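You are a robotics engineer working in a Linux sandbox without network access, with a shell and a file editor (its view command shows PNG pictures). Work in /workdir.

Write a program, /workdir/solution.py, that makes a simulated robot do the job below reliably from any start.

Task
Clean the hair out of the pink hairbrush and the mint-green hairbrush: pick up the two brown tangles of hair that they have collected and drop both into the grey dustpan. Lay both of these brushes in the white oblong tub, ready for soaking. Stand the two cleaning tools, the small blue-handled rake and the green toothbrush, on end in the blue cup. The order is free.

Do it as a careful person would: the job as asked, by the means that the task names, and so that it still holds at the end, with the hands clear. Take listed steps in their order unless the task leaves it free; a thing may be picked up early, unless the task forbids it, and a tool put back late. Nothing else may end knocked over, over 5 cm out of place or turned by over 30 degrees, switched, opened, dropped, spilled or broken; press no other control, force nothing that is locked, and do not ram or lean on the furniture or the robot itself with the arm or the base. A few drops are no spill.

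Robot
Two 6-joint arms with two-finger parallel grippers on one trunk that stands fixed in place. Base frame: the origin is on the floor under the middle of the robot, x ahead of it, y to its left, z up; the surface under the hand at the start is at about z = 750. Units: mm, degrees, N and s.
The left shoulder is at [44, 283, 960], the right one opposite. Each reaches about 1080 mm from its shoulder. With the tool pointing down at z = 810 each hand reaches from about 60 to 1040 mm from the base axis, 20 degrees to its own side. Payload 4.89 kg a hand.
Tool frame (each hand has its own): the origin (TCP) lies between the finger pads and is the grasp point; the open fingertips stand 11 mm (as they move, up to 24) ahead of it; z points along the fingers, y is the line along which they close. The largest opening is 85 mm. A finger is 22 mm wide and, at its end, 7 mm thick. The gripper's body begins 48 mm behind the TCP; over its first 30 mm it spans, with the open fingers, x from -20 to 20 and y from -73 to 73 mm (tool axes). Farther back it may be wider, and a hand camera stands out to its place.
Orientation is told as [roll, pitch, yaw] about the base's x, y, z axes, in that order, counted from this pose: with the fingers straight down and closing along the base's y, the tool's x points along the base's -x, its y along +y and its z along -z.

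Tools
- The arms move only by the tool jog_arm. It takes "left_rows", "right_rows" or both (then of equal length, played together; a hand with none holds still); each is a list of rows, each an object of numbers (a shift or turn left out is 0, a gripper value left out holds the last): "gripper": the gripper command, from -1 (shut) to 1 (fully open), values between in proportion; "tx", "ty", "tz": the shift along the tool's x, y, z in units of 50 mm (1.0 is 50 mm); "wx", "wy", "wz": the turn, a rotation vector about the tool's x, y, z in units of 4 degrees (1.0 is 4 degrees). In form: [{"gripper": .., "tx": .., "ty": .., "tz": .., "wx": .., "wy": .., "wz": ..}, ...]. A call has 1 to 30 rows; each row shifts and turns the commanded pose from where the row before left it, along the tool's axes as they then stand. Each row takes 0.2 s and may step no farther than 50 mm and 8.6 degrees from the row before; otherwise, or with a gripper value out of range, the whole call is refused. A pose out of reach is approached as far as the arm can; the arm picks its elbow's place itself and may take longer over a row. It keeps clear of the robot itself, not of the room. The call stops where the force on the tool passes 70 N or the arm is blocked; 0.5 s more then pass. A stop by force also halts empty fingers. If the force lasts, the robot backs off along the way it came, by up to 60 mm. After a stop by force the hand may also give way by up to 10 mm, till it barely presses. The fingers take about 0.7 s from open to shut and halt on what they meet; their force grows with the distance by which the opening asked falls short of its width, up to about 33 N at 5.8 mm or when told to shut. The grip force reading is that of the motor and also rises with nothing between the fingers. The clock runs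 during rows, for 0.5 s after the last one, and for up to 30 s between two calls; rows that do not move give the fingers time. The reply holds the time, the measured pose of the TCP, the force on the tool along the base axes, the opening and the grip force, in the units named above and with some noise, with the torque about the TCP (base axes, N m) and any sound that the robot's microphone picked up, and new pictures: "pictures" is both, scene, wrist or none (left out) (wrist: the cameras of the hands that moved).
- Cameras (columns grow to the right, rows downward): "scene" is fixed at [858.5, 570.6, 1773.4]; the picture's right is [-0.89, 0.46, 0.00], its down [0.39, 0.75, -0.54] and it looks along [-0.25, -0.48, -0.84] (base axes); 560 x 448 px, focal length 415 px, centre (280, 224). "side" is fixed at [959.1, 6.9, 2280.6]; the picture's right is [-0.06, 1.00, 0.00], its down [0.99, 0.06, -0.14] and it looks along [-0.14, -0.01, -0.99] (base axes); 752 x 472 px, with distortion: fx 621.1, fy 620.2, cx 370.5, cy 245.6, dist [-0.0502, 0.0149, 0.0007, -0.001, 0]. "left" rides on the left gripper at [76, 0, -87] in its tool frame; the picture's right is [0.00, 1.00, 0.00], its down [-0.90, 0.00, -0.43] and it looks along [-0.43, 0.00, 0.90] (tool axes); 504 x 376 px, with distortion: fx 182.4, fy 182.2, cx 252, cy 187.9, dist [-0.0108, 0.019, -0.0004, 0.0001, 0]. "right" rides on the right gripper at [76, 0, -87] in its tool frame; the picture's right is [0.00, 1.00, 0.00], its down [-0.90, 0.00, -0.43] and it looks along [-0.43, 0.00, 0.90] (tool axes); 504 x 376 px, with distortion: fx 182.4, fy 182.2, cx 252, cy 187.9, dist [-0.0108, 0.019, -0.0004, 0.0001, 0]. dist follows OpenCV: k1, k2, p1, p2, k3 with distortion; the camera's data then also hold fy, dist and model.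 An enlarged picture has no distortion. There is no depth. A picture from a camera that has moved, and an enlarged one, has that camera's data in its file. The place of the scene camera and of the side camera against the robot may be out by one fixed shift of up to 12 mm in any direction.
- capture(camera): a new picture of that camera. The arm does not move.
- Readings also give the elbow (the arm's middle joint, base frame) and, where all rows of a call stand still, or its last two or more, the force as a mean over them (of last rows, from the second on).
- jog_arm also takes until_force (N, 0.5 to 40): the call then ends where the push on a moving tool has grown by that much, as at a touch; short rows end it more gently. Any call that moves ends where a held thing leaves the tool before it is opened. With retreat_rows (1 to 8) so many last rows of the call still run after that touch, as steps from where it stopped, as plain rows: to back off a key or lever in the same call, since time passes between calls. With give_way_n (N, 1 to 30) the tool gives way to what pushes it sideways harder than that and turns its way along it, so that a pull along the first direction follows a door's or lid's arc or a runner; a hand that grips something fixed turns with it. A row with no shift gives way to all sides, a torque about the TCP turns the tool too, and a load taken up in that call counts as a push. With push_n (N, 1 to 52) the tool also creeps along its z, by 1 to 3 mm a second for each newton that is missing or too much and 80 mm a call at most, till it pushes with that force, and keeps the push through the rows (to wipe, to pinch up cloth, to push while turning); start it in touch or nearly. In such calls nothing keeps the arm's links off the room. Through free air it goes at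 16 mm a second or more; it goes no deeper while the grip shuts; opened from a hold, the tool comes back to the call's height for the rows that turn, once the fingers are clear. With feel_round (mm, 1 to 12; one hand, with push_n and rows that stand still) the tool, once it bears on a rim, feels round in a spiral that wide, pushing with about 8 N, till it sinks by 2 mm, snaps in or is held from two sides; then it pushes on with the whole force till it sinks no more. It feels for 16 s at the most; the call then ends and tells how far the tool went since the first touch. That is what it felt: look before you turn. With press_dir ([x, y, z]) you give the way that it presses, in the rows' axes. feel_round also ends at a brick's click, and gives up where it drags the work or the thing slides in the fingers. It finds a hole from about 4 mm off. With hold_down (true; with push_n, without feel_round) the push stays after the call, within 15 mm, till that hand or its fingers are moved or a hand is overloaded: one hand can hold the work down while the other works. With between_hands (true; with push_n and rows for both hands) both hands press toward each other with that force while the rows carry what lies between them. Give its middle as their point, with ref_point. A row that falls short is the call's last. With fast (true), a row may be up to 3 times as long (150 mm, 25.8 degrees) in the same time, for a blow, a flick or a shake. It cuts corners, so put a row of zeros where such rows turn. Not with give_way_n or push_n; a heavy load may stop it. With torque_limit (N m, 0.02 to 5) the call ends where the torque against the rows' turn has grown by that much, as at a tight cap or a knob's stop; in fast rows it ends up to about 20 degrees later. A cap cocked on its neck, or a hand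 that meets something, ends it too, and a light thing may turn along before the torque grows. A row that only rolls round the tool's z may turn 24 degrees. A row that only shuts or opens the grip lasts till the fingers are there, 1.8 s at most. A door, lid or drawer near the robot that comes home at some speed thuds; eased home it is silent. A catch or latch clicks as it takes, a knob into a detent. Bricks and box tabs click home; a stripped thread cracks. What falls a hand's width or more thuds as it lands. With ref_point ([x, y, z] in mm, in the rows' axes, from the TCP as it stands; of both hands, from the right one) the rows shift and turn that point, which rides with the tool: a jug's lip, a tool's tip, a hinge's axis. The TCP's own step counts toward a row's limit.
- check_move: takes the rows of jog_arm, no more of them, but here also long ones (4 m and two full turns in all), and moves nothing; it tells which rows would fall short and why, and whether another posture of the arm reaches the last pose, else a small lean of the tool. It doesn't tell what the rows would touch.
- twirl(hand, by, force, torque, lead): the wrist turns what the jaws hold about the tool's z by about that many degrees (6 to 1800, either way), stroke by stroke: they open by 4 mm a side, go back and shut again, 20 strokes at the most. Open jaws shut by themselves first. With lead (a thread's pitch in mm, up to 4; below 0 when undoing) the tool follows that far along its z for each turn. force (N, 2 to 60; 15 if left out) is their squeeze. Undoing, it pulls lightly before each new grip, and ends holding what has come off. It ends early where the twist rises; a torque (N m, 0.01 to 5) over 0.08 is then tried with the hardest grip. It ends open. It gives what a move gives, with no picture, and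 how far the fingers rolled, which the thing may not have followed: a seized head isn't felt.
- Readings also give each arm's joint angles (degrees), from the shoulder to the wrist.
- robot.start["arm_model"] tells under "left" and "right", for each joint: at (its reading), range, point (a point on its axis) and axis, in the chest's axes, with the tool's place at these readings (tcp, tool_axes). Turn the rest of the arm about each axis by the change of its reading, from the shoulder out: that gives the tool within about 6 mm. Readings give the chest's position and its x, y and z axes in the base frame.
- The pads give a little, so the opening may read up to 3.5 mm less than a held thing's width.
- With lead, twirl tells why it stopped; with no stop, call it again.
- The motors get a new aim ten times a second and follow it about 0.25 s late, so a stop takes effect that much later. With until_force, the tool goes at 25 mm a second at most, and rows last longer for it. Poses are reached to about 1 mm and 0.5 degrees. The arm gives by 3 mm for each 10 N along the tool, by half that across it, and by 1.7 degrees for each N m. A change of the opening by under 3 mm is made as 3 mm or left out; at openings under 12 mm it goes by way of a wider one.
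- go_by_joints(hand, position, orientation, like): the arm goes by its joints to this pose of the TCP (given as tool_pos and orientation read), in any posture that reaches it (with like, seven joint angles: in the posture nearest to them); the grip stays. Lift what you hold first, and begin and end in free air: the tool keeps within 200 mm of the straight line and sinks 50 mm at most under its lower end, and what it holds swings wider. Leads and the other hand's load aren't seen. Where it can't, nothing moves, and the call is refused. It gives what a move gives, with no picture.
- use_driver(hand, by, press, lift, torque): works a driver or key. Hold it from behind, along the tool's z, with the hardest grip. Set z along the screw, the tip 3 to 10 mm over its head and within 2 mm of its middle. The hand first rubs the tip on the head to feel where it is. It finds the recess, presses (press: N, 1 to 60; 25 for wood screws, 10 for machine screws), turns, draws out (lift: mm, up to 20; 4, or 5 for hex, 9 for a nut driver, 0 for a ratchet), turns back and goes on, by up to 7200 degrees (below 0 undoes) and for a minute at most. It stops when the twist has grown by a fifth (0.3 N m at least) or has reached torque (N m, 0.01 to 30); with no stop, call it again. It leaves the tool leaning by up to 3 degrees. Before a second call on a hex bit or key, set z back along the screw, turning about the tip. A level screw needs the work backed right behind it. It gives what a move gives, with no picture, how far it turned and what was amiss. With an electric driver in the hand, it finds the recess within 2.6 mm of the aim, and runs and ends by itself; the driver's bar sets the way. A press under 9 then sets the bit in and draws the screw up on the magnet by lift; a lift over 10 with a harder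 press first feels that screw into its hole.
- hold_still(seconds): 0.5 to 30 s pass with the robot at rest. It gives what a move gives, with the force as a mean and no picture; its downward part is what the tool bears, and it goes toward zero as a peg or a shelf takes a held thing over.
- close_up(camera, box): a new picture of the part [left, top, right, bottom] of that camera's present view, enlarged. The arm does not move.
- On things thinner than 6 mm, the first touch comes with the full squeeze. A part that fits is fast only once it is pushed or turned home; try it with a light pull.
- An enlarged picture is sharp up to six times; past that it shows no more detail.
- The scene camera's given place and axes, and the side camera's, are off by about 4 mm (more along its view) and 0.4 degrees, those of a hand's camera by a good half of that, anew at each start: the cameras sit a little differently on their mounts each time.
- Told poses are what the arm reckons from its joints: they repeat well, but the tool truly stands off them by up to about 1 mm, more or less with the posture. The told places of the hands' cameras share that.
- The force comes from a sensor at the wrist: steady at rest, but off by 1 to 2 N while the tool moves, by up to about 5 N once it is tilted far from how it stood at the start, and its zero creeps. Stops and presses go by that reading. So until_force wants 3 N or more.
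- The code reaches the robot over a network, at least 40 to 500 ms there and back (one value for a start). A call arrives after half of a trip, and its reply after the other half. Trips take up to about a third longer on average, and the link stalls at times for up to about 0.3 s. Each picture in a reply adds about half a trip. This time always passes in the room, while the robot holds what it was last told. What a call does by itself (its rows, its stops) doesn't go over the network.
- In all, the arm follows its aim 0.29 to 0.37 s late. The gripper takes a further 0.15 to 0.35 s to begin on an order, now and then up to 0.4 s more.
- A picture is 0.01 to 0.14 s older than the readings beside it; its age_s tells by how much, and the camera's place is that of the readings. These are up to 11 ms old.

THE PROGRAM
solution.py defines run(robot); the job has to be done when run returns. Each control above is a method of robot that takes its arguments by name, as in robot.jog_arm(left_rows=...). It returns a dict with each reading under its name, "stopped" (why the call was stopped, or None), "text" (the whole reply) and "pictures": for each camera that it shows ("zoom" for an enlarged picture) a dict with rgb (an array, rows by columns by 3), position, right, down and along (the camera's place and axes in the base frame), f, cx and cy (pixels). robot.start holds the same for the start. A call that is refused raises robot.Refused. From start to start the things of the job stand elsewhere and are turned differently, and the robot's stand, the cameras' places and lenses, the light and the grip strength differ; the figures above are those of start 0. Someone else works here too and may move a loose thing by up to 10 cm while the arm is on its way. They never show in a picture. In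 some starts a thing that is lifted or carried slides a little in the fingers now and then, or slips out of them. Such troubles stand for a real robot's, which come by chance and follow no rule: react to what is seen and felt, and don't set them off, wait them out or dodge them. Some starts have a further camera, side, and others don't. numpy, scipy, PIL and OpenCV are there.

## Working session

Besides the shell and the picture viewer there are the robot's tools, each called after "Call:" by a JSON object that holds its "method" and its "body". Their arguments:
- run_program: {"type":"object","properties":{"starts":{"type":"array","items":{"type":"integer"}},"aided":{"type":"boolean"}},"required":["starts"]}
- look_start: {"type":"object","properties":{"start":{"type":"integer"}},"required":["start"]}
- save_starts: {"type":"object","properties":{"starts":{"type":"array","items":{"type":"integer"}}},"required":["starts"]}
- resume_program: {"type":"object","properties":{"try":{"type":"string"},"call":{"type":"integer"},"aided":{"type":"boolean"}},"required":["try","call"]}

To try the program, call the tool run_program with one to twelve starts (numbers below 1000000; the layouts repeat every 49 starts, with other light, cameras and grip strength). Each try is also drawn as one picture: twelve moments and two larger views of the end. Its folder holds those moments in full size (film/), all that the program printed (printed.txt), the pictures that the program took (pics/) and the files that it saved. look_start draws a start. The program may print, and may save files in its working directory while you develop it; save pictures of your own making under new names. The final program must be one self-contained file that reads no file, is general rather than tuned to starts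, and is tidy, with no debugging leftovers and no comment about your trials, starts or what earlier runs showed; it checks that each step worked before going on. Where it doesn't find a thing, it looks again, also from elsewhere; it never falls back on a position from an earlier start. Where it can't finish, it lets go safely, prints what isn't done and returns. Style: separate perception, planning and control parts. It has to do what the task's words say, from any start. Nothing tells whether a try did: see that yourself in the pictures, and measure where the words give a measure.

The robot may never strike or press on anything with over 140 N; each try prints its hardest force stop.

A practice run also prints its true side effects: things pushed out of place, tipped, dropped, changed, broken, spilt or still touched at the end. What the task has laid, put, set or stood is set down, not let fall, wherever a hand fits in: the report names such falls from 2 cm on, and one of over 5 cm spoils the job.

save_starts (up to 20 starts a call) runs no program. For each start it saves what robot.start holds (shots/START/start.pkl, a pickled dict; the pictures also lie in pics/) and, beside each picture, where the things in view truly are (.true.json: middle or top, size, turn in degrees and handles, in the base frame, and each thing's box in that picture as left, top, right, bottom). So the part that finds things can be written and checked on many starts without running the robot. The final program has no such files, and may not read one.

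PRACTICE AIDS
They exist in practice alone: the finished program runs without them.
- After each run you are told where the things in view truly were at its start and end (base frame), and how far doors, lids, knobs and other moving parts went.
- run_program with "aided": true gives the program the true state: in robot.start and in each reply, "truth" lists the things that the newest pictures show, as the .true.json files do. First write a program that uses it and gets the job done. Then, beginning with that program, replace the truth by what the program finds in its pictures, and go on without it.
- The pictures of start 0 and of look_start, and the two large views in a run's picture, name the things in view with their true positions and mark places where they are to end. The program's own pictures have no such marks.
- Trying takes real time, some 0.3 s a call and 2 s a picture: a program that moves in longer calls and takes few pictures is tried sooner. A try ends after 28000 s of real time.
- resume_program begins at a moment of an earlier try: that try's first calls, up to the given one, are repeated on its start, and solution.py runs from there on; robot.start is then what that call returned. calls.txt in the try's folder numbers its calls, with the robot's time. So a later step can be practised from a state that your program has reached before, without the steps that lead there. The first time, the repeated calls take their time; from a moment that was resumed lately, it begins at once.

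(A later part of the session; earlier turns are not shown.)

```bash
cd /workdir && ls && wc -l src/* dev/* && cat src/a_head.py src/b_perception.py
```

```text
dev
pics
runs
shots
solution.py
src
start0
viz
  137 src/a_head.py
  415 src/b_perception.py
  424 src/c_planning.py
  377 src/d_control.py
    4 dev/build.sh
   43 dev/common.py
   35 dev/lib0.py
   17 dev/t2.py
   32 dev/t_plan.py
   10 dev/t_survey.py
   59 dev/tail.py
 1553 total
"""Clean two hairbrushes, lay them in the tub and stand the cleaning tools in the cup.

Perception fits shape-and-colour models to the pictures of the hand cameras.
Planning chooses grasps, releases and paths with a kinematic and collision model.
Control carries the plans out, looks again before every touch and checks every step.
Lengths are in mm and angles in degrees; poses are 4 x 4 matrices in the base frame.
"""

import itertools
from collections import Counter, namedtuple

import cv2
import numpy as np
from scipy.spatial.transform import Rotation, Slerp

# =============================================================================
# The things of the job, and geometry
# =============================================================================

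TABLE = 750.0
HANDS = ("left", "right")
PINK, MINT = "pink hairbrush", "mint hairbrush"
RAKE, TOOTHBRUSH = "rake", "toothbrush"
TUB, DUSTPAN, CUP = "tub", "dustpan", "cup"
TANGLE = "hair tangle"
BRUSHES = (MINT, PINK)
TOOLS = (RAKE, TOOTHBRUSH)
RODS = BRUSHES + TOOLS
VESSELS = (TUB, DUSTPAN, CUP)

COUNTER_FRONT, COUNTER_BACK = -328.0, 395.0
TUB_FLOOR, TUB_HEIGHT = 3.0, 74.0
PAN_FLOOR = 3.0
CUP_FLOOR, CUP_HEIGHT = 7.0, 100.0
BRISTLE_HEIGHT = 29.0
UP = np.array([0.0, 0.0, 1.0])

# A thing's own frame has its origin on the table under its middle, and x along it:
# toward a brush's head, the dustpan's lip, and the end that a tool is to stand on.
# A rod is gripped at x = grip, where it is `width` wide and its axis is `height` up.
Rod = namedtuple("Rod", "half_length grip width height")
ROD = {PINK: Rod(112, -10, 19, 11), MINT: Rod(112, -10, 19, 11),
       RAKE: Rod(61, -49, 18, 6), TOOTHBRUSH: Rod(95, -20, 9, 5)}


def shift(*offset):
    """The translation by a vector, or by three numbers."""
    pose = np.eye(4)
    pose[:3, 3] = np.ravel(offset)
    return pose


def turn(axis, degrees):
    """Rotations about x, y or z; `degrees` may be an array."""
    angle = np.radians(degrees)
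    i, j = {"x": (1, 2), "y": (2, 0), "z": (0, 1)}[axis]
    pose = np.zeros(np.shape(angle) + (4, 4)) + np.eye(4)
    pose[..., i, i] = pose[..., j, j] = np.cos(angle)
    pose[..., j, i] = np.sin(angle)
    pose[..., i, j] = -np.sin(angle)
    return pose


DOWN = turn("y", 180)


def flat(x, y, yaw=0.0, z=TABLE):
    """The pose of a thing that rests level at this place."""
    pose = turn("z", yaw)
    pose[..., 0, 3], pose[..., 1, 3], pose[..., 2, 3] = x, y, z
    return pose


def moved(pose, offset):
    result = np.array(pose)
    result[..., :3, 3] += offset
    return result


def carry(pose, points):
    """Points (n x 3) of a pose's own frame, in the outer frame."""
    return np.asarray(points, float) @ np.swapaxes(pose[..., :3, :3], -1, -2) + pose[..., None, :3, 3]


def spot(pose, *point):
    return carry(pose, np.reshape(point, (1, 3)))[..., 0, :]


def inverse(pose):
    return np.linalg.inv(pose)


def yaw_of(pose):
    return np.degrees(np.arctan2(pose[..., 1, 0], pose[..., 0, 0]))


def gap(a, b):
    return np.linalg.norm(a[..., :3, 3] - b[..., :3, 3], axis=-1)


def twist(a, b):
    """The angle between the orientations of two poses."""
    trace = np.sum(a[..., :3, :3] * b[..., :3, :3], axis=(-1, -2))
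    return np.degrees(np.arccos(np.clip((trace - 1) / 2, -1, 1)))


def unit(vector):
    return vector / (np.linalg.norm(vector, axis=-1, keepdims=True) + 1e-9)


def ramp(value, zero, one):
    return np.clip((value - zero) / (one - zero), 0, 1)


def lattice(*axes):
    return np.array(list(itertools.product(*axes)), float)


def fingertip(opening):
    """How far the fingertips stand ahead of the TCP at this opening."""
    return np.sqrt(57.5 ** 2 - (opening / 2 - 5.7) ** 2) - 33.0


def gripper_spheres(opening):
    """Spheres (x, y, z, radius), in the tool frame, that fill the fingers and the palm."""
    inner, tip = opening / 2, fingertip(opening)
    finger = [(x, inner + 4, tip - back, 4) for x in (-7, 0, 7) for back in (4, 12, 20)]
    finger += [(x, inner + 7, tip - 28, 7) for x in (-5, 5)]
    finger += [(x, inner + out, tip - back, 8) for x in (-10, 10) for out, back in ((9, 43), (17, 45))]
    knuckle = np.array([inner + 25, tip - 52])
    crank = np.array([56 + 0.09 * opening, -64 - 0.27 * opening])
    finger += [(x, *at, 9) for x in (-8, 8) for at in np.linspace(knuckle, crank, 5)]
    finger += [(x, *at, 9) for x in (-11, 11) for at in np.linspace([inner + 8, tip - 45], [13, -77], 5)[1:]]
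    finger += [(0, 42, -78, 16)]
    finger = np.array(finger)
    return np.vstack([finger, finger * [1, -1, 1, 1], [(0, -18, -88, 28), (0, 18, -88, 28)]])


# =============================================================================
# Perception
# =============================================================================

class View:
    """One picture, as per-pixel evidence of colours and edges, with its camera's geometry."""

    def __init__(self, picture, tool=None, opening=None):
        self.position = np.array(picture["position"], float)
        self.axes = np.array([picture["right"], picture["down"], picture["along"]], float)
        self.focal = np.array([picture["f"], picture.get("fy", picture["f"])], float)
        self.centre = np.array([picture["cx"], picture["cy"]], float) - 0.5
        self.distortion = np.array(picture.get("dist", np.zeros(5)), float)
        rgb = np.asarray(picture["rgb"], np.float32)
        self.rays = self._rays(*rgb.shape[:2])
        seen = self._clear_of_fingers(rgb.shape[:2], tool, opening)
        evidence = {**self._colours(rgb, seen > 0), **self._edges(rgb), "seen": seen}
        self.maps = {name: (value * seen).astype(np.float32) for name, value in evidence.items()}

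    def _rays(self, rows, columns):
        pixels = np.dstack(np.meshgrid(np.arange(columns), np.arange(rows)))
        bent = (pixels - self.centre) / self.focal
        radii = np.linspace(1e-6, 2.0, 400)
        scales = self._swell(radii ** 2)
        straight = bent / np.interp(np.linalg.norm(bent, axis=2), radii * scales, scales)[..., None]
        return (straight @ self.axes[:2] + self.axes[2]).astype(np.float32)

    def _swell(self, square):
        k1, k2, _, _, k3 = self.distortion
        return 1 + square * (k1 + square * (k2 + square * k3))

    def _clear_of_fingers(self, shape, tool, opening):
        seen = np.ones(shape, np.float32)
        if tool is not None:
            spheres = gripper_spheres(opening)
            shell = unit(lattice(*[(-1, 0, 1)] * 3))
            for centre, radius in zip(carry(tool, spheres[:, :3]), spheres[:, 3]):
                pixels = self.project(centre + shell * (radius + 2.5)).clip(-5000, 5000)
                cv2.fillConvexPoly(seen, cv2.convexHull(pixels.astype(np.int32)), 0)
        return seen

    @staticmethod
    def _colours(rgb, seen):
        """Soft colour classes from red and blue against green, with the colour cast taken out."""
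        smooth = cv2.GaussianBlur(rgb, (0, 0), 1.0)
        lit = smooth[seen & (smooth[..., 1] >= np.percentile(smooth[..., 1][seen], 35))] + 1
        level = np.log(smooth / np.median(lit / lit[:, 1:2], axis=0) + 4)
        red, blue = level[..., 0] - level[..., 1], level[..., 2] - level[..., 1]
        pale = ramp(smooth[..., 1] / np.median(lit[:, 1]), 0.25, 0.45)
        return {
            "pink": ramp(red, 0.05, 0.12) * ramp(blue, 0.08, 0.03) * ramp(blue, -0.20, -0.12) * pale,
            "mint": ramp(red, -0.025, -0.06) * ramp(red, -0.22, -0.15) * ramp(np.abs(blue), 0.11, 0.06) * pale,
            "green": ramp(np.maximum(red, blue), -0.08, -0.28),
            "steel": ramp(red, -0.10, -0.32) * ramp(blue, 0.02, 0.08) * ramp(red + blue, 0.0, -0.06),
            "navy": ramp(blue, 0.12, 0.35) * ramp(red, 0.08, 0.02) * ramp(red + blue, -0.06, 0.02),
            "brown": (ramp(red - blue, 0.14, 0.30) * ramp(blue + 0.55 * red, 0.0, -0.05)
                      * ramp(blue + 2.5 * red, -0.05, 0.03)),
            "light": ramp(level[..., 1] - cv2.blur(level[..., 1], (81, 81)), -0.3, 0.1),
        }

    def _edges(self, rgb):
        """Edge strength times the cosine and sine of twice the edge normal's heading."""
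        grey = np.log(cv2.GaussianBlur(rgb.mean(axis=2), (0, 0), 0.7) + 25)
        down, right = np.gradient(grey)
        strength = right ** 2 + down ** 2
        strength /= strength + 0.022 ** 2
        plane = np.cross(self.rays, right[..., None] * self.axes[1] - down[..., None] * self.axes[0])
        heading = 2 * np.arctan2(plane[..., 1], plane[..., 0])
        maps = {"cos": strength * np.cos(heading), "sin": strength * np.sin(heading), "rough": strength}
        return {name: cv2.GaussianBlur(value, (0, 0), 1.0) for name, value in maps.items()}

    def project(self, points):
        local = (points - self.position) @ self.axes.T
        straight = (local[..., :2] / np.maximum(local[..., 2:], 1.0)).clip(-3, 3)
        bent = straight * self._swell(np.sum(straight ** 2, axis=-1, keepdims=True))
        return (bent * self.focal + self.centre).astype(np.float32)

    def sample(self, name, pixels):
        return cv2.remap(self.maps[name], pixels, None, cv2.INTER_LINEAR)

    def on_level(self, rays, z):
        """Where rays from the camera meet the level plane at this height."""
        return self.position + rays * (z - self.position[2]) / np.minimum(rays[..., 2:], -1e-3)


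Cue = namedtuple("Cue", "evidence points weight tangents", defaults=[None])


def trace(corners, spacing):
    """Evenly spaced points along a line of (x, y, z) corners, with its direction at each."""
    corners = np.array(corners, float)
    length = np.r_[0, np.cumsum(np.linalg.norm(np.diff(corners, axis=0), axis=1))]
    stations = np.linspace(0, length[-1], max(2, int(length[-1] / spacing)) + 1)
    ends = np.column_stack([np.interp(stations, length, column) for column in corners.T])
    return (ends[1:] + ends[:-1]) / 2, unit(np.diff(ends, axis=0))


def outline(profile, z):
    """The closed outline of a part that is given as (x, half width) pairs."""
    side = [(x, half, z) for x, half in profile]
    return side + [(x, -half, z) for x, half in reversed(profile)] + side[:1]


def ring(radius, z):
    angles = np.linspace(2 * np.pi, 0, 25)
    return np.column_stack([radius * np.cos(angles), radius * np.sin(angles), np.full(25, z)])


def edge(corners, weight, spacing=8):
    points, tangents = trace(corners, spacing)
    return [Cue("edge", points, weight, tangents)]


def edge_pair(corners, weight, spacing=8):
    return edge(corners, weight, spacing) + edge(np.multiply(corners, (1, -1, 1)), weight, spacing)


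def patch(colour, corners, weight, spacing=6):
    """The colour is to be found just inside the outline, and not outside it."""
    points, tangents = trace(corners, spacing)
    outward = np.resize([1.5, 4.0], len(points))[:, None] * np.cross(UP, tangents)
    return [Cue(colour, points - outward, weight), Cue(colour, points + outward, -weight)]


def brush_cues(colour):
    handle = outline([(-112, 5), (-108, 12), (-100, 16), (-85, 17.5), (-68, 17), (-50, 15), (-30, 11.5)], 9)
    flare = [(1, 10, 10), (8, 11.5, 10), (21, 17, 10)]
    neck = [(-30, 11, 10), (-10, 9.5, 10)] + flare
    return (patch(colour, handle, 0.45, 7) + edge(handle, 0.25, 10) + edge_pair(neck, 0.05)
            + [Cue(colour, lattice((-35, -32, 3, 6, 14), (-4, 4), [14]), 0.25),
               Cue(colour, lattice((-28, -25, -15, -4, -1), (-4, 4), [14]), -0.25),
               Cue("rough", lattice(range(35, 110, 18), (-14, 14), [18]), 0.1)])


def toothbrush_cues():
    handle = outline([(0, 5), (20, 7), (45, 7.5), (70, 7)], 6)
    neck = [(0, 5, 5), (-52, 3.3, 5), (-64, 6.5, 5), (-92, 6.5, 5)]
    butt = [(70, 7, 5), (90, 6, 5), (95, 0, 5), (90, -6, 5), (70, -7, 5)]
    return patch("green", handle, 0.7, 3) + edge_pair(neck, 0.15) + edge(butt, 0.1)


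def rake_cues():
    tines = [edge([(22, 7 * side, 8), (52, 15 * side, 9)], 0.04) for side in (-1, -0.5, 0, 0.5, 1)]
    return sum(tines, patch("steel", outline([(-61, 9), (19, 9)], 7), 1.0, 3))


def tub_cues():
    rim = [(-133, 54), (-131, 63), (-122, 72), (-113, 74), (113, 74), (122, 72), (131, 63), (133, 54)]
    return edge(outline(rim, TUB_HEIGHT), 1.4, 10)


def dustpan_cues():
    wall = [(-38, 120, 52), (40, 120, 42), (165, 120, 6)]
    grip = [(-160, 11, 54), (-45, 10, 48)]
    return (edge([(128, -118, 3), (128, 118, 3)], 0.3, 14) + edge([(172, -118, 0), (172, 118, 0)], 0.2, 14)
            + edge([(-40, -118, 52), (-40, 118, 52)], 0.25, 14)
            + edge_pair(wall, 0.12, 14) + edge_pair(grip, 0.12, 14)
            + [Cue("edge", lattice([-32], range(-100, 101, 20), [50]), 0.2, np.tile([0.0, 1.0, 0.0], (11, 1))),
               Cue("light", lattice([115], range(-90, 91, 30), [3]), 0.2),
               Cue("light", lattice([150], range(-90, 91, 30), [3]), -0.2)])


def cup_cues():
    return (edge(ring(36, CUP_HEIGHT), 0.2)
            + [Cue("navy", ring(radius, z)[1:], weight)
               for radius, z, weight in ((35.5, CUP_HEIGHT, 0.35), (32, CUP_HEIGHT, 0.2), (31, 50, 0.15), (26.5, 2, 0.3))])


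MODELS = {PINK: brush_cues("pink"), MINT: brush_cues("mint"), TOOTHBRUSH: toothbrush_cues(), RAKE: rake_cues(),
          TUB: tub_cues(), DUSTPAN: dustpan_cues(), CUP: cup_cues()}
HEADINGS = {TUB: np.arange(0, 180, 3), DUSTPAN: np.arange(0, 360, 3), CUP: [0]}
WORK_AREA = (np.array([150.0, -700.0]), np.array([1250.0, 750.0]))


def match(views, cues, poses, least_seen=0.7):
    """How well the cues fit the pictures at each of the poses; about 1 for a clear fit."""
    found, seen = np.zeros(len(poses)), np.zeros(len(poses))
    for cue in cues:
        points = carry(poses, cue.points)
        value = looks = 0
        for view in views:
            pixels = view.project(points)
            looks = looks + view.sample("seen", pixels)
            if cue.evidence == "edge":
                normals = np.cross(points - view.position, cue.tangents @ np.swapaxes(poses[:, :3, :3], 1, 2))
                heading = 2 * np.arctan2(normals[..., 1], normals[..., 0])
                value = value + np.cos(heading) * view.sample("cos", pixels) + np.sin(heading) * view.sample("sin", pixels)
            else:
                value = value + view.sample(cue.evidence, pixels)
        found += cue.weight * np.mean(value / np.maximum(looks, 1), axis=1)
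        seen += abs(cue.weight) * np.mean(np.minimum(looks, 1), axis=1)
    return found / np.maximum(seen / sum(abs(cue.weight) for cue in cues), least_seen)


def mosaic(views, name, low, high, z, step):
    """One kind of evidence on a level grid, averaged over the views; indexed by x, then y."""
    xs, ys = np.meshgrid(np.arange(low[0], high[0], step), np.arange(low[1], high[1], step), indexing="ij")
    points = np.dstack([xs, ys, np.full(xs.shape, z)])
    value = looks = 0
    for view in views:
        pixels = view.project(points)
        value, looks = value + view.sample(name, pixels), looks + view.sample("seen", pixels)
    return value / np.maximum(looks, 1)


def sweep(views, name, low, high, count=4, step=4.0, border=55):
    """The most promising level poses of a thing with its middle in a rectangle of the table."""
    layers = {}

    def layer(evidence, z):
        key = evidence, 8 * round(z / 8)
        if key not in layers:
            grid = mosaic(views, evidence, low - border * step, high + border * step, TABLE + key[1], step)
            layers[key] = cv2.GaussianBlur(grid, (0, 0), 0.7)
        return layers[key]

    size = np.array(layer("seen", 0).shape) - 2 * border
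    peaks = []
    for yaw in HEADINGS.get(name, np.arange(0, 360, 5)):
        total = np.zeros(size, np.float32)
        for cue in MODELS[name]:
            points = carry(turn("z", yaw), cue.points)
            weights = {cue.evidence: np.ones(len(points))}
            if cue.evidence == "edge":
                heading = 2 * (np.arctan2(cue.tangents[:, 1], cue.tangents[:, 0]) + np.radians(yaw + 90))
                weights = {"cos": np.cos(heading), "sin": np.sin(heading)}
            cells = np.round(points[:, :2] / step).astype(int) + border
            for evidence, shares in weights.items():
                for (i, j), z, share in zip(cells, points[:, 2], shares * cue.weight / len(points)):
                    cv2.scaleAdd(layer(evidence, z)[i:i + size[0], j:j + size[1]], share, total, total)
        cell = np.unravel_index(np.argmax(total), total.shape)
        peaks.append((total[cell], flat(*(low + step * np.array(cell)), yaw)))
    chosen = []
    for _, pose in sorted(peaks, key=lambda peak: -peak[0]):
        if all(gap(pose, other) > 25 or twist(pose, other) > 25 for other in chosen):
            chosen.append(pose)
    return chosen[:count]


def climb(score, steps, rounds=14):
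    """The small change, with its score, that a pattern search from zero finds best."""
    pattern = lattice(*[(0, -1, 1, -2, 2)] * len(steps)) * steps
    best = np.zeros(len(steps))
    for _ in range(rounds):
        scores = score(best + pattern)
        best = best + pattern[np.argmax(scores)]
        pattern = pattern * 0.8
    return best, scores.max()


def settle(views, name, pose):
    """The level pose near this one that fits best, and its score."""
    start = np.array([pose[0, 3], pose[1, 3], yaw_of(pose)])
    change, score = climb(lambda changes: match(views, MODELS[name], flat(*(start + changes).T, pose[2, 3])),
                          (1.5, 1.5, 1.2), rounds=10)
    return flat(*(start + change), pose[2, 3]), score


def locate(views, name, near=None, radius=140.0):
    """The best-fitting level pose of a thing and its score, near a pose or anywhere."""
    low, high = WORK_AREA if near is None else (near[:2, 3] - radius, near[:2, 3] + radius)
    return max((settle(views, name, pose) for pose in sweep(views, name, low, high)), key=lambda fit: fit[1])


def locate_counter(views):
    """The counter's frame: its origin is on the seam of the two tops, x points at the wall."""
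    across = range(-300, 501, 40)
    cues = [Cue("light", lattice([15, 25], across, [0]), 0.5), Cue("light", lattice([-25, -35], across, [0]), -0.5)]
    for x, weight in ((0, 0.4), (COUNTER_BACK, 0.3), (COUNTER_FRONT, 0.2)):
        cues += edge([(x, -300, 0), (x, 500, 0)], weight, 25)
    poses = flat(*lattice(range(350, 950, 2), [0], range(-10, 11)).T)
    scores = match(views, cues, poses)
    return poses[np.argmax(scores)], scores.max()


def fit_in_hand(view, name, tool, held):
    """A rod's pose in the tool frame, allowing for a slide or a swing between the pads, and its score."""
    pivot = shift(spot(held, ROD[name].grip, 0, ROD[name].height))

    def slid(changes):
        offsets = changes[:, :1] * held[:3, 0] + changes[:, 1:2] * held[:3, 2]
        return moved(pivot @ turn("y", changes[:, 2]) @ inverse(pivot) @ held, offsets)

    def score(changes):
        doubt = np.abs(changes) @ (0.001, 0.003, 0.002)
        return match([view], MODELS[name], tool @ slid(changes), least_seen=0.4) - doubt

    change, best = climb(score, (4.0, 2.0, 4.0))
    return slid(change[None])[0], best


def brown_blobs(view):
    """The mean ray and the area on the table (mm^2) of each patch of hair in a picture."""
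    brown = view.maps["brown"]
    depth = (view.position[2] - TABLE - 20) / np.maximum(-view.rays[..., 2], 1e-3)
    area = brown * depth ** 2 / np.prod(view.focal) / np.linalg.norm(view.rays, axis=2)
    spread = 3.0 * view.focal[0] / (view.position[2] - TABLE)
    count, labels = cv2.connectedComponents((cv2.GaussianBlur(brown, (0, 0), spread) > 0.25).astype(np.uint8))
    blobs = []
    for label in range(1, count):
        inside = labels == label
        size = area[inside].sum()
        if 90 < size < 2600:
            blobs.append((np.average(view.rays[inside], axis=0, weights=area[inside]), size))
    return blobs


def standing_pose(view, name, cup):
    """The pose of a tool that leans in the cup, or None where its handle is not seen there."""
    rim = spot(cup, 0, 0, CUP_HEIGHT)
    over_cup = np.linalg.norm(np.cross(unit(view.rays), rim - view.position), axis=2) < 52
    colour = view.maps["steel" if name == RAKE else "green"] * over_cup
    colour[colour < 0.5] = 0
    if colour.sum() * ((rim - view.position) @ view.axes[2]) ** 2 / np.prod(view.focal) < 70:
        return None
    sight = unit(np.tensordot(colour, view.rays, 2))
    rod = ROD[name]
    poses = (cup @ turn("z", np.arange(0, 360, 15)) @ shift(-17, 0, CUP_FLOOR) @ turn("y", 116)
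             @ shift(-rod.half_length, 0, -rod.height))
    handle = carry(poses, lattice(range(-60, 19, 4) if name == RAKE else range(0, 70, 4), [0], [rod.height]))
    through = np.linalg.norm(view.on_level(handle - view.position, rim[2]) - rim, axis=2) < 35
    shown = (through | (handle[..., 2] > rim[2]))[..., None]
    return poses[np.argmax(unit(np.sum((handle - view.position) * shown, axis=1)) @ sight)]


Tangle = namedtuple("Tangle", "point support")


class Scene:
    """Where everything is believed to be."""

    LEAST_SCORE = {PINK: 0.4, MINT: 0.38, RAKE: 0.4, TOOTHBRUSH: 0.5, TUB: 0.6, DUSTPAN: 0.62, CUP: 0.7}

    def __init__(self):
        self.counter = None
        self.poses = {}
        self.standing = {}
        self.tangles = []

    def survey(self, views):
        """Find everything anew in pictures that cover the counter."""
        counter, score = locate_counter(views)
        if score > 0.4:
            self.counter = counter
        self.poses = {}
        for name in VESSELS + RODS:
            self.find(views, name)
        self.tangles = []
        if self.counter is not None:
            self.find_tangles(views)

    def find(self, views, name, near=None):
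        """Update one thing from pictures; tell whether it was seen."""
        pose, score = locate(views, name, near)
        if score < self.LEAST_SCORE[name] or name in TOOLS and self._seen_in_cup(views, name, pose):
            return False
        self.poses[name] = pose
        self.standing.pop(name, None)
        return True

    def _seen_in_cup(self, views, name, pose):
        """Whether what looks like a lying tool is seen by way of the cup's mouth."""
        if CUP not in self.poses:
            return False
        view = max(views, key=lambda each: match([each], MODELS[name], pose[None])[0])
        sight = unit(spot(pose, MODELS[name][0].points.mean(axis=0)) - view.position)
        return np.linalg.norm(np.cross(sight, spot(self.poses[CUP], 0, 0, CUP_HEIGHT) - view.position)) < 50

    def find_tangles(self, views, near=None, radius=160.0):
        """Update the tangles, all of them or those round a point; return the ones seen."""
        def in_range(tangle):
            return near is None or np.linalg.norm(tangle.point[:2] - near[:2]) < radius

        sightings = [(unit(ray)[2], self._tangle_on(view, ray)) for view in views for ray, _ in brown_blobs(view)]
        found = []
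        for _, tangle in sorted(sightings, key=lambda sighting: sighting[0]):
            if (in_range(tangle) and self.on_counter(tangle.point, -60)
                    and all(np.linalg.norm(tangle.point - other.point) > 40 for other in found)):
                found.append(tangle)
        self.tangles = [tangle for tangle in self.tangles if not in_range(tangle)] + found
        return found

    def _tangle_on(self, view, ray):
        """The tangle seen along a ray, put on the highest thing that the ray meets."""
        supports = ((MINT, 44, (5, 120), 32), (PINK, 32, (15, 120), 26),
                    (TUB, 10, (-125, 125), 65), (DUSTPAN, 10, (-40, 172), 120))
        for name, height, (back, front), half_width in supports:
            if name in self.poses:
                point = view.on_level(ray, self.poses[name][2, 3] + height)
                x, y, _ = spot(inverse(self.poses[name]), point)
                if back < x < front and abs(y) < half_width:
                    return Tangle(point, name)
        return Tangle(view.on_level(ray, TABLE + 7), None)

    def on_counter(self, points, margin):
        local = (points - self.counter[:3, 3]) @ self.counter[:3, :3]
        return ((local[..., 0] > COUNTER_FRONT + margin) & (local[..., 0] < COUNTER_BACK - margin)
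                & (np.abs(local[..., 1]) < 580 - margin))

    def within(self, vessel, points):
        """Whether all the points lie over the floor of the tub or of the dustpan."""
        if vessel not in self.poses:
            return False
        middle, half = {TUB: ((0, 0), (132, 73)), DUSTPAN: ((42, 0), (84, 122))}[vessel]
        return bool(np.all(np.abs(carry(inverse(self.poses[vessel]), points)[:, :2] - middle) < half))

    def loose_tangles(self):
        return [tangle for tangle in self.tangles if not self.within(DUSTPAN, [tangle.point])]

    def is_home(self, name):
        if name in TOOLS:
            return name in self.standing
        return name in self.poses and self.within(TUB, carry(self.poses[name], [(-108, 0, 0), (108, 0, 0)]))
```

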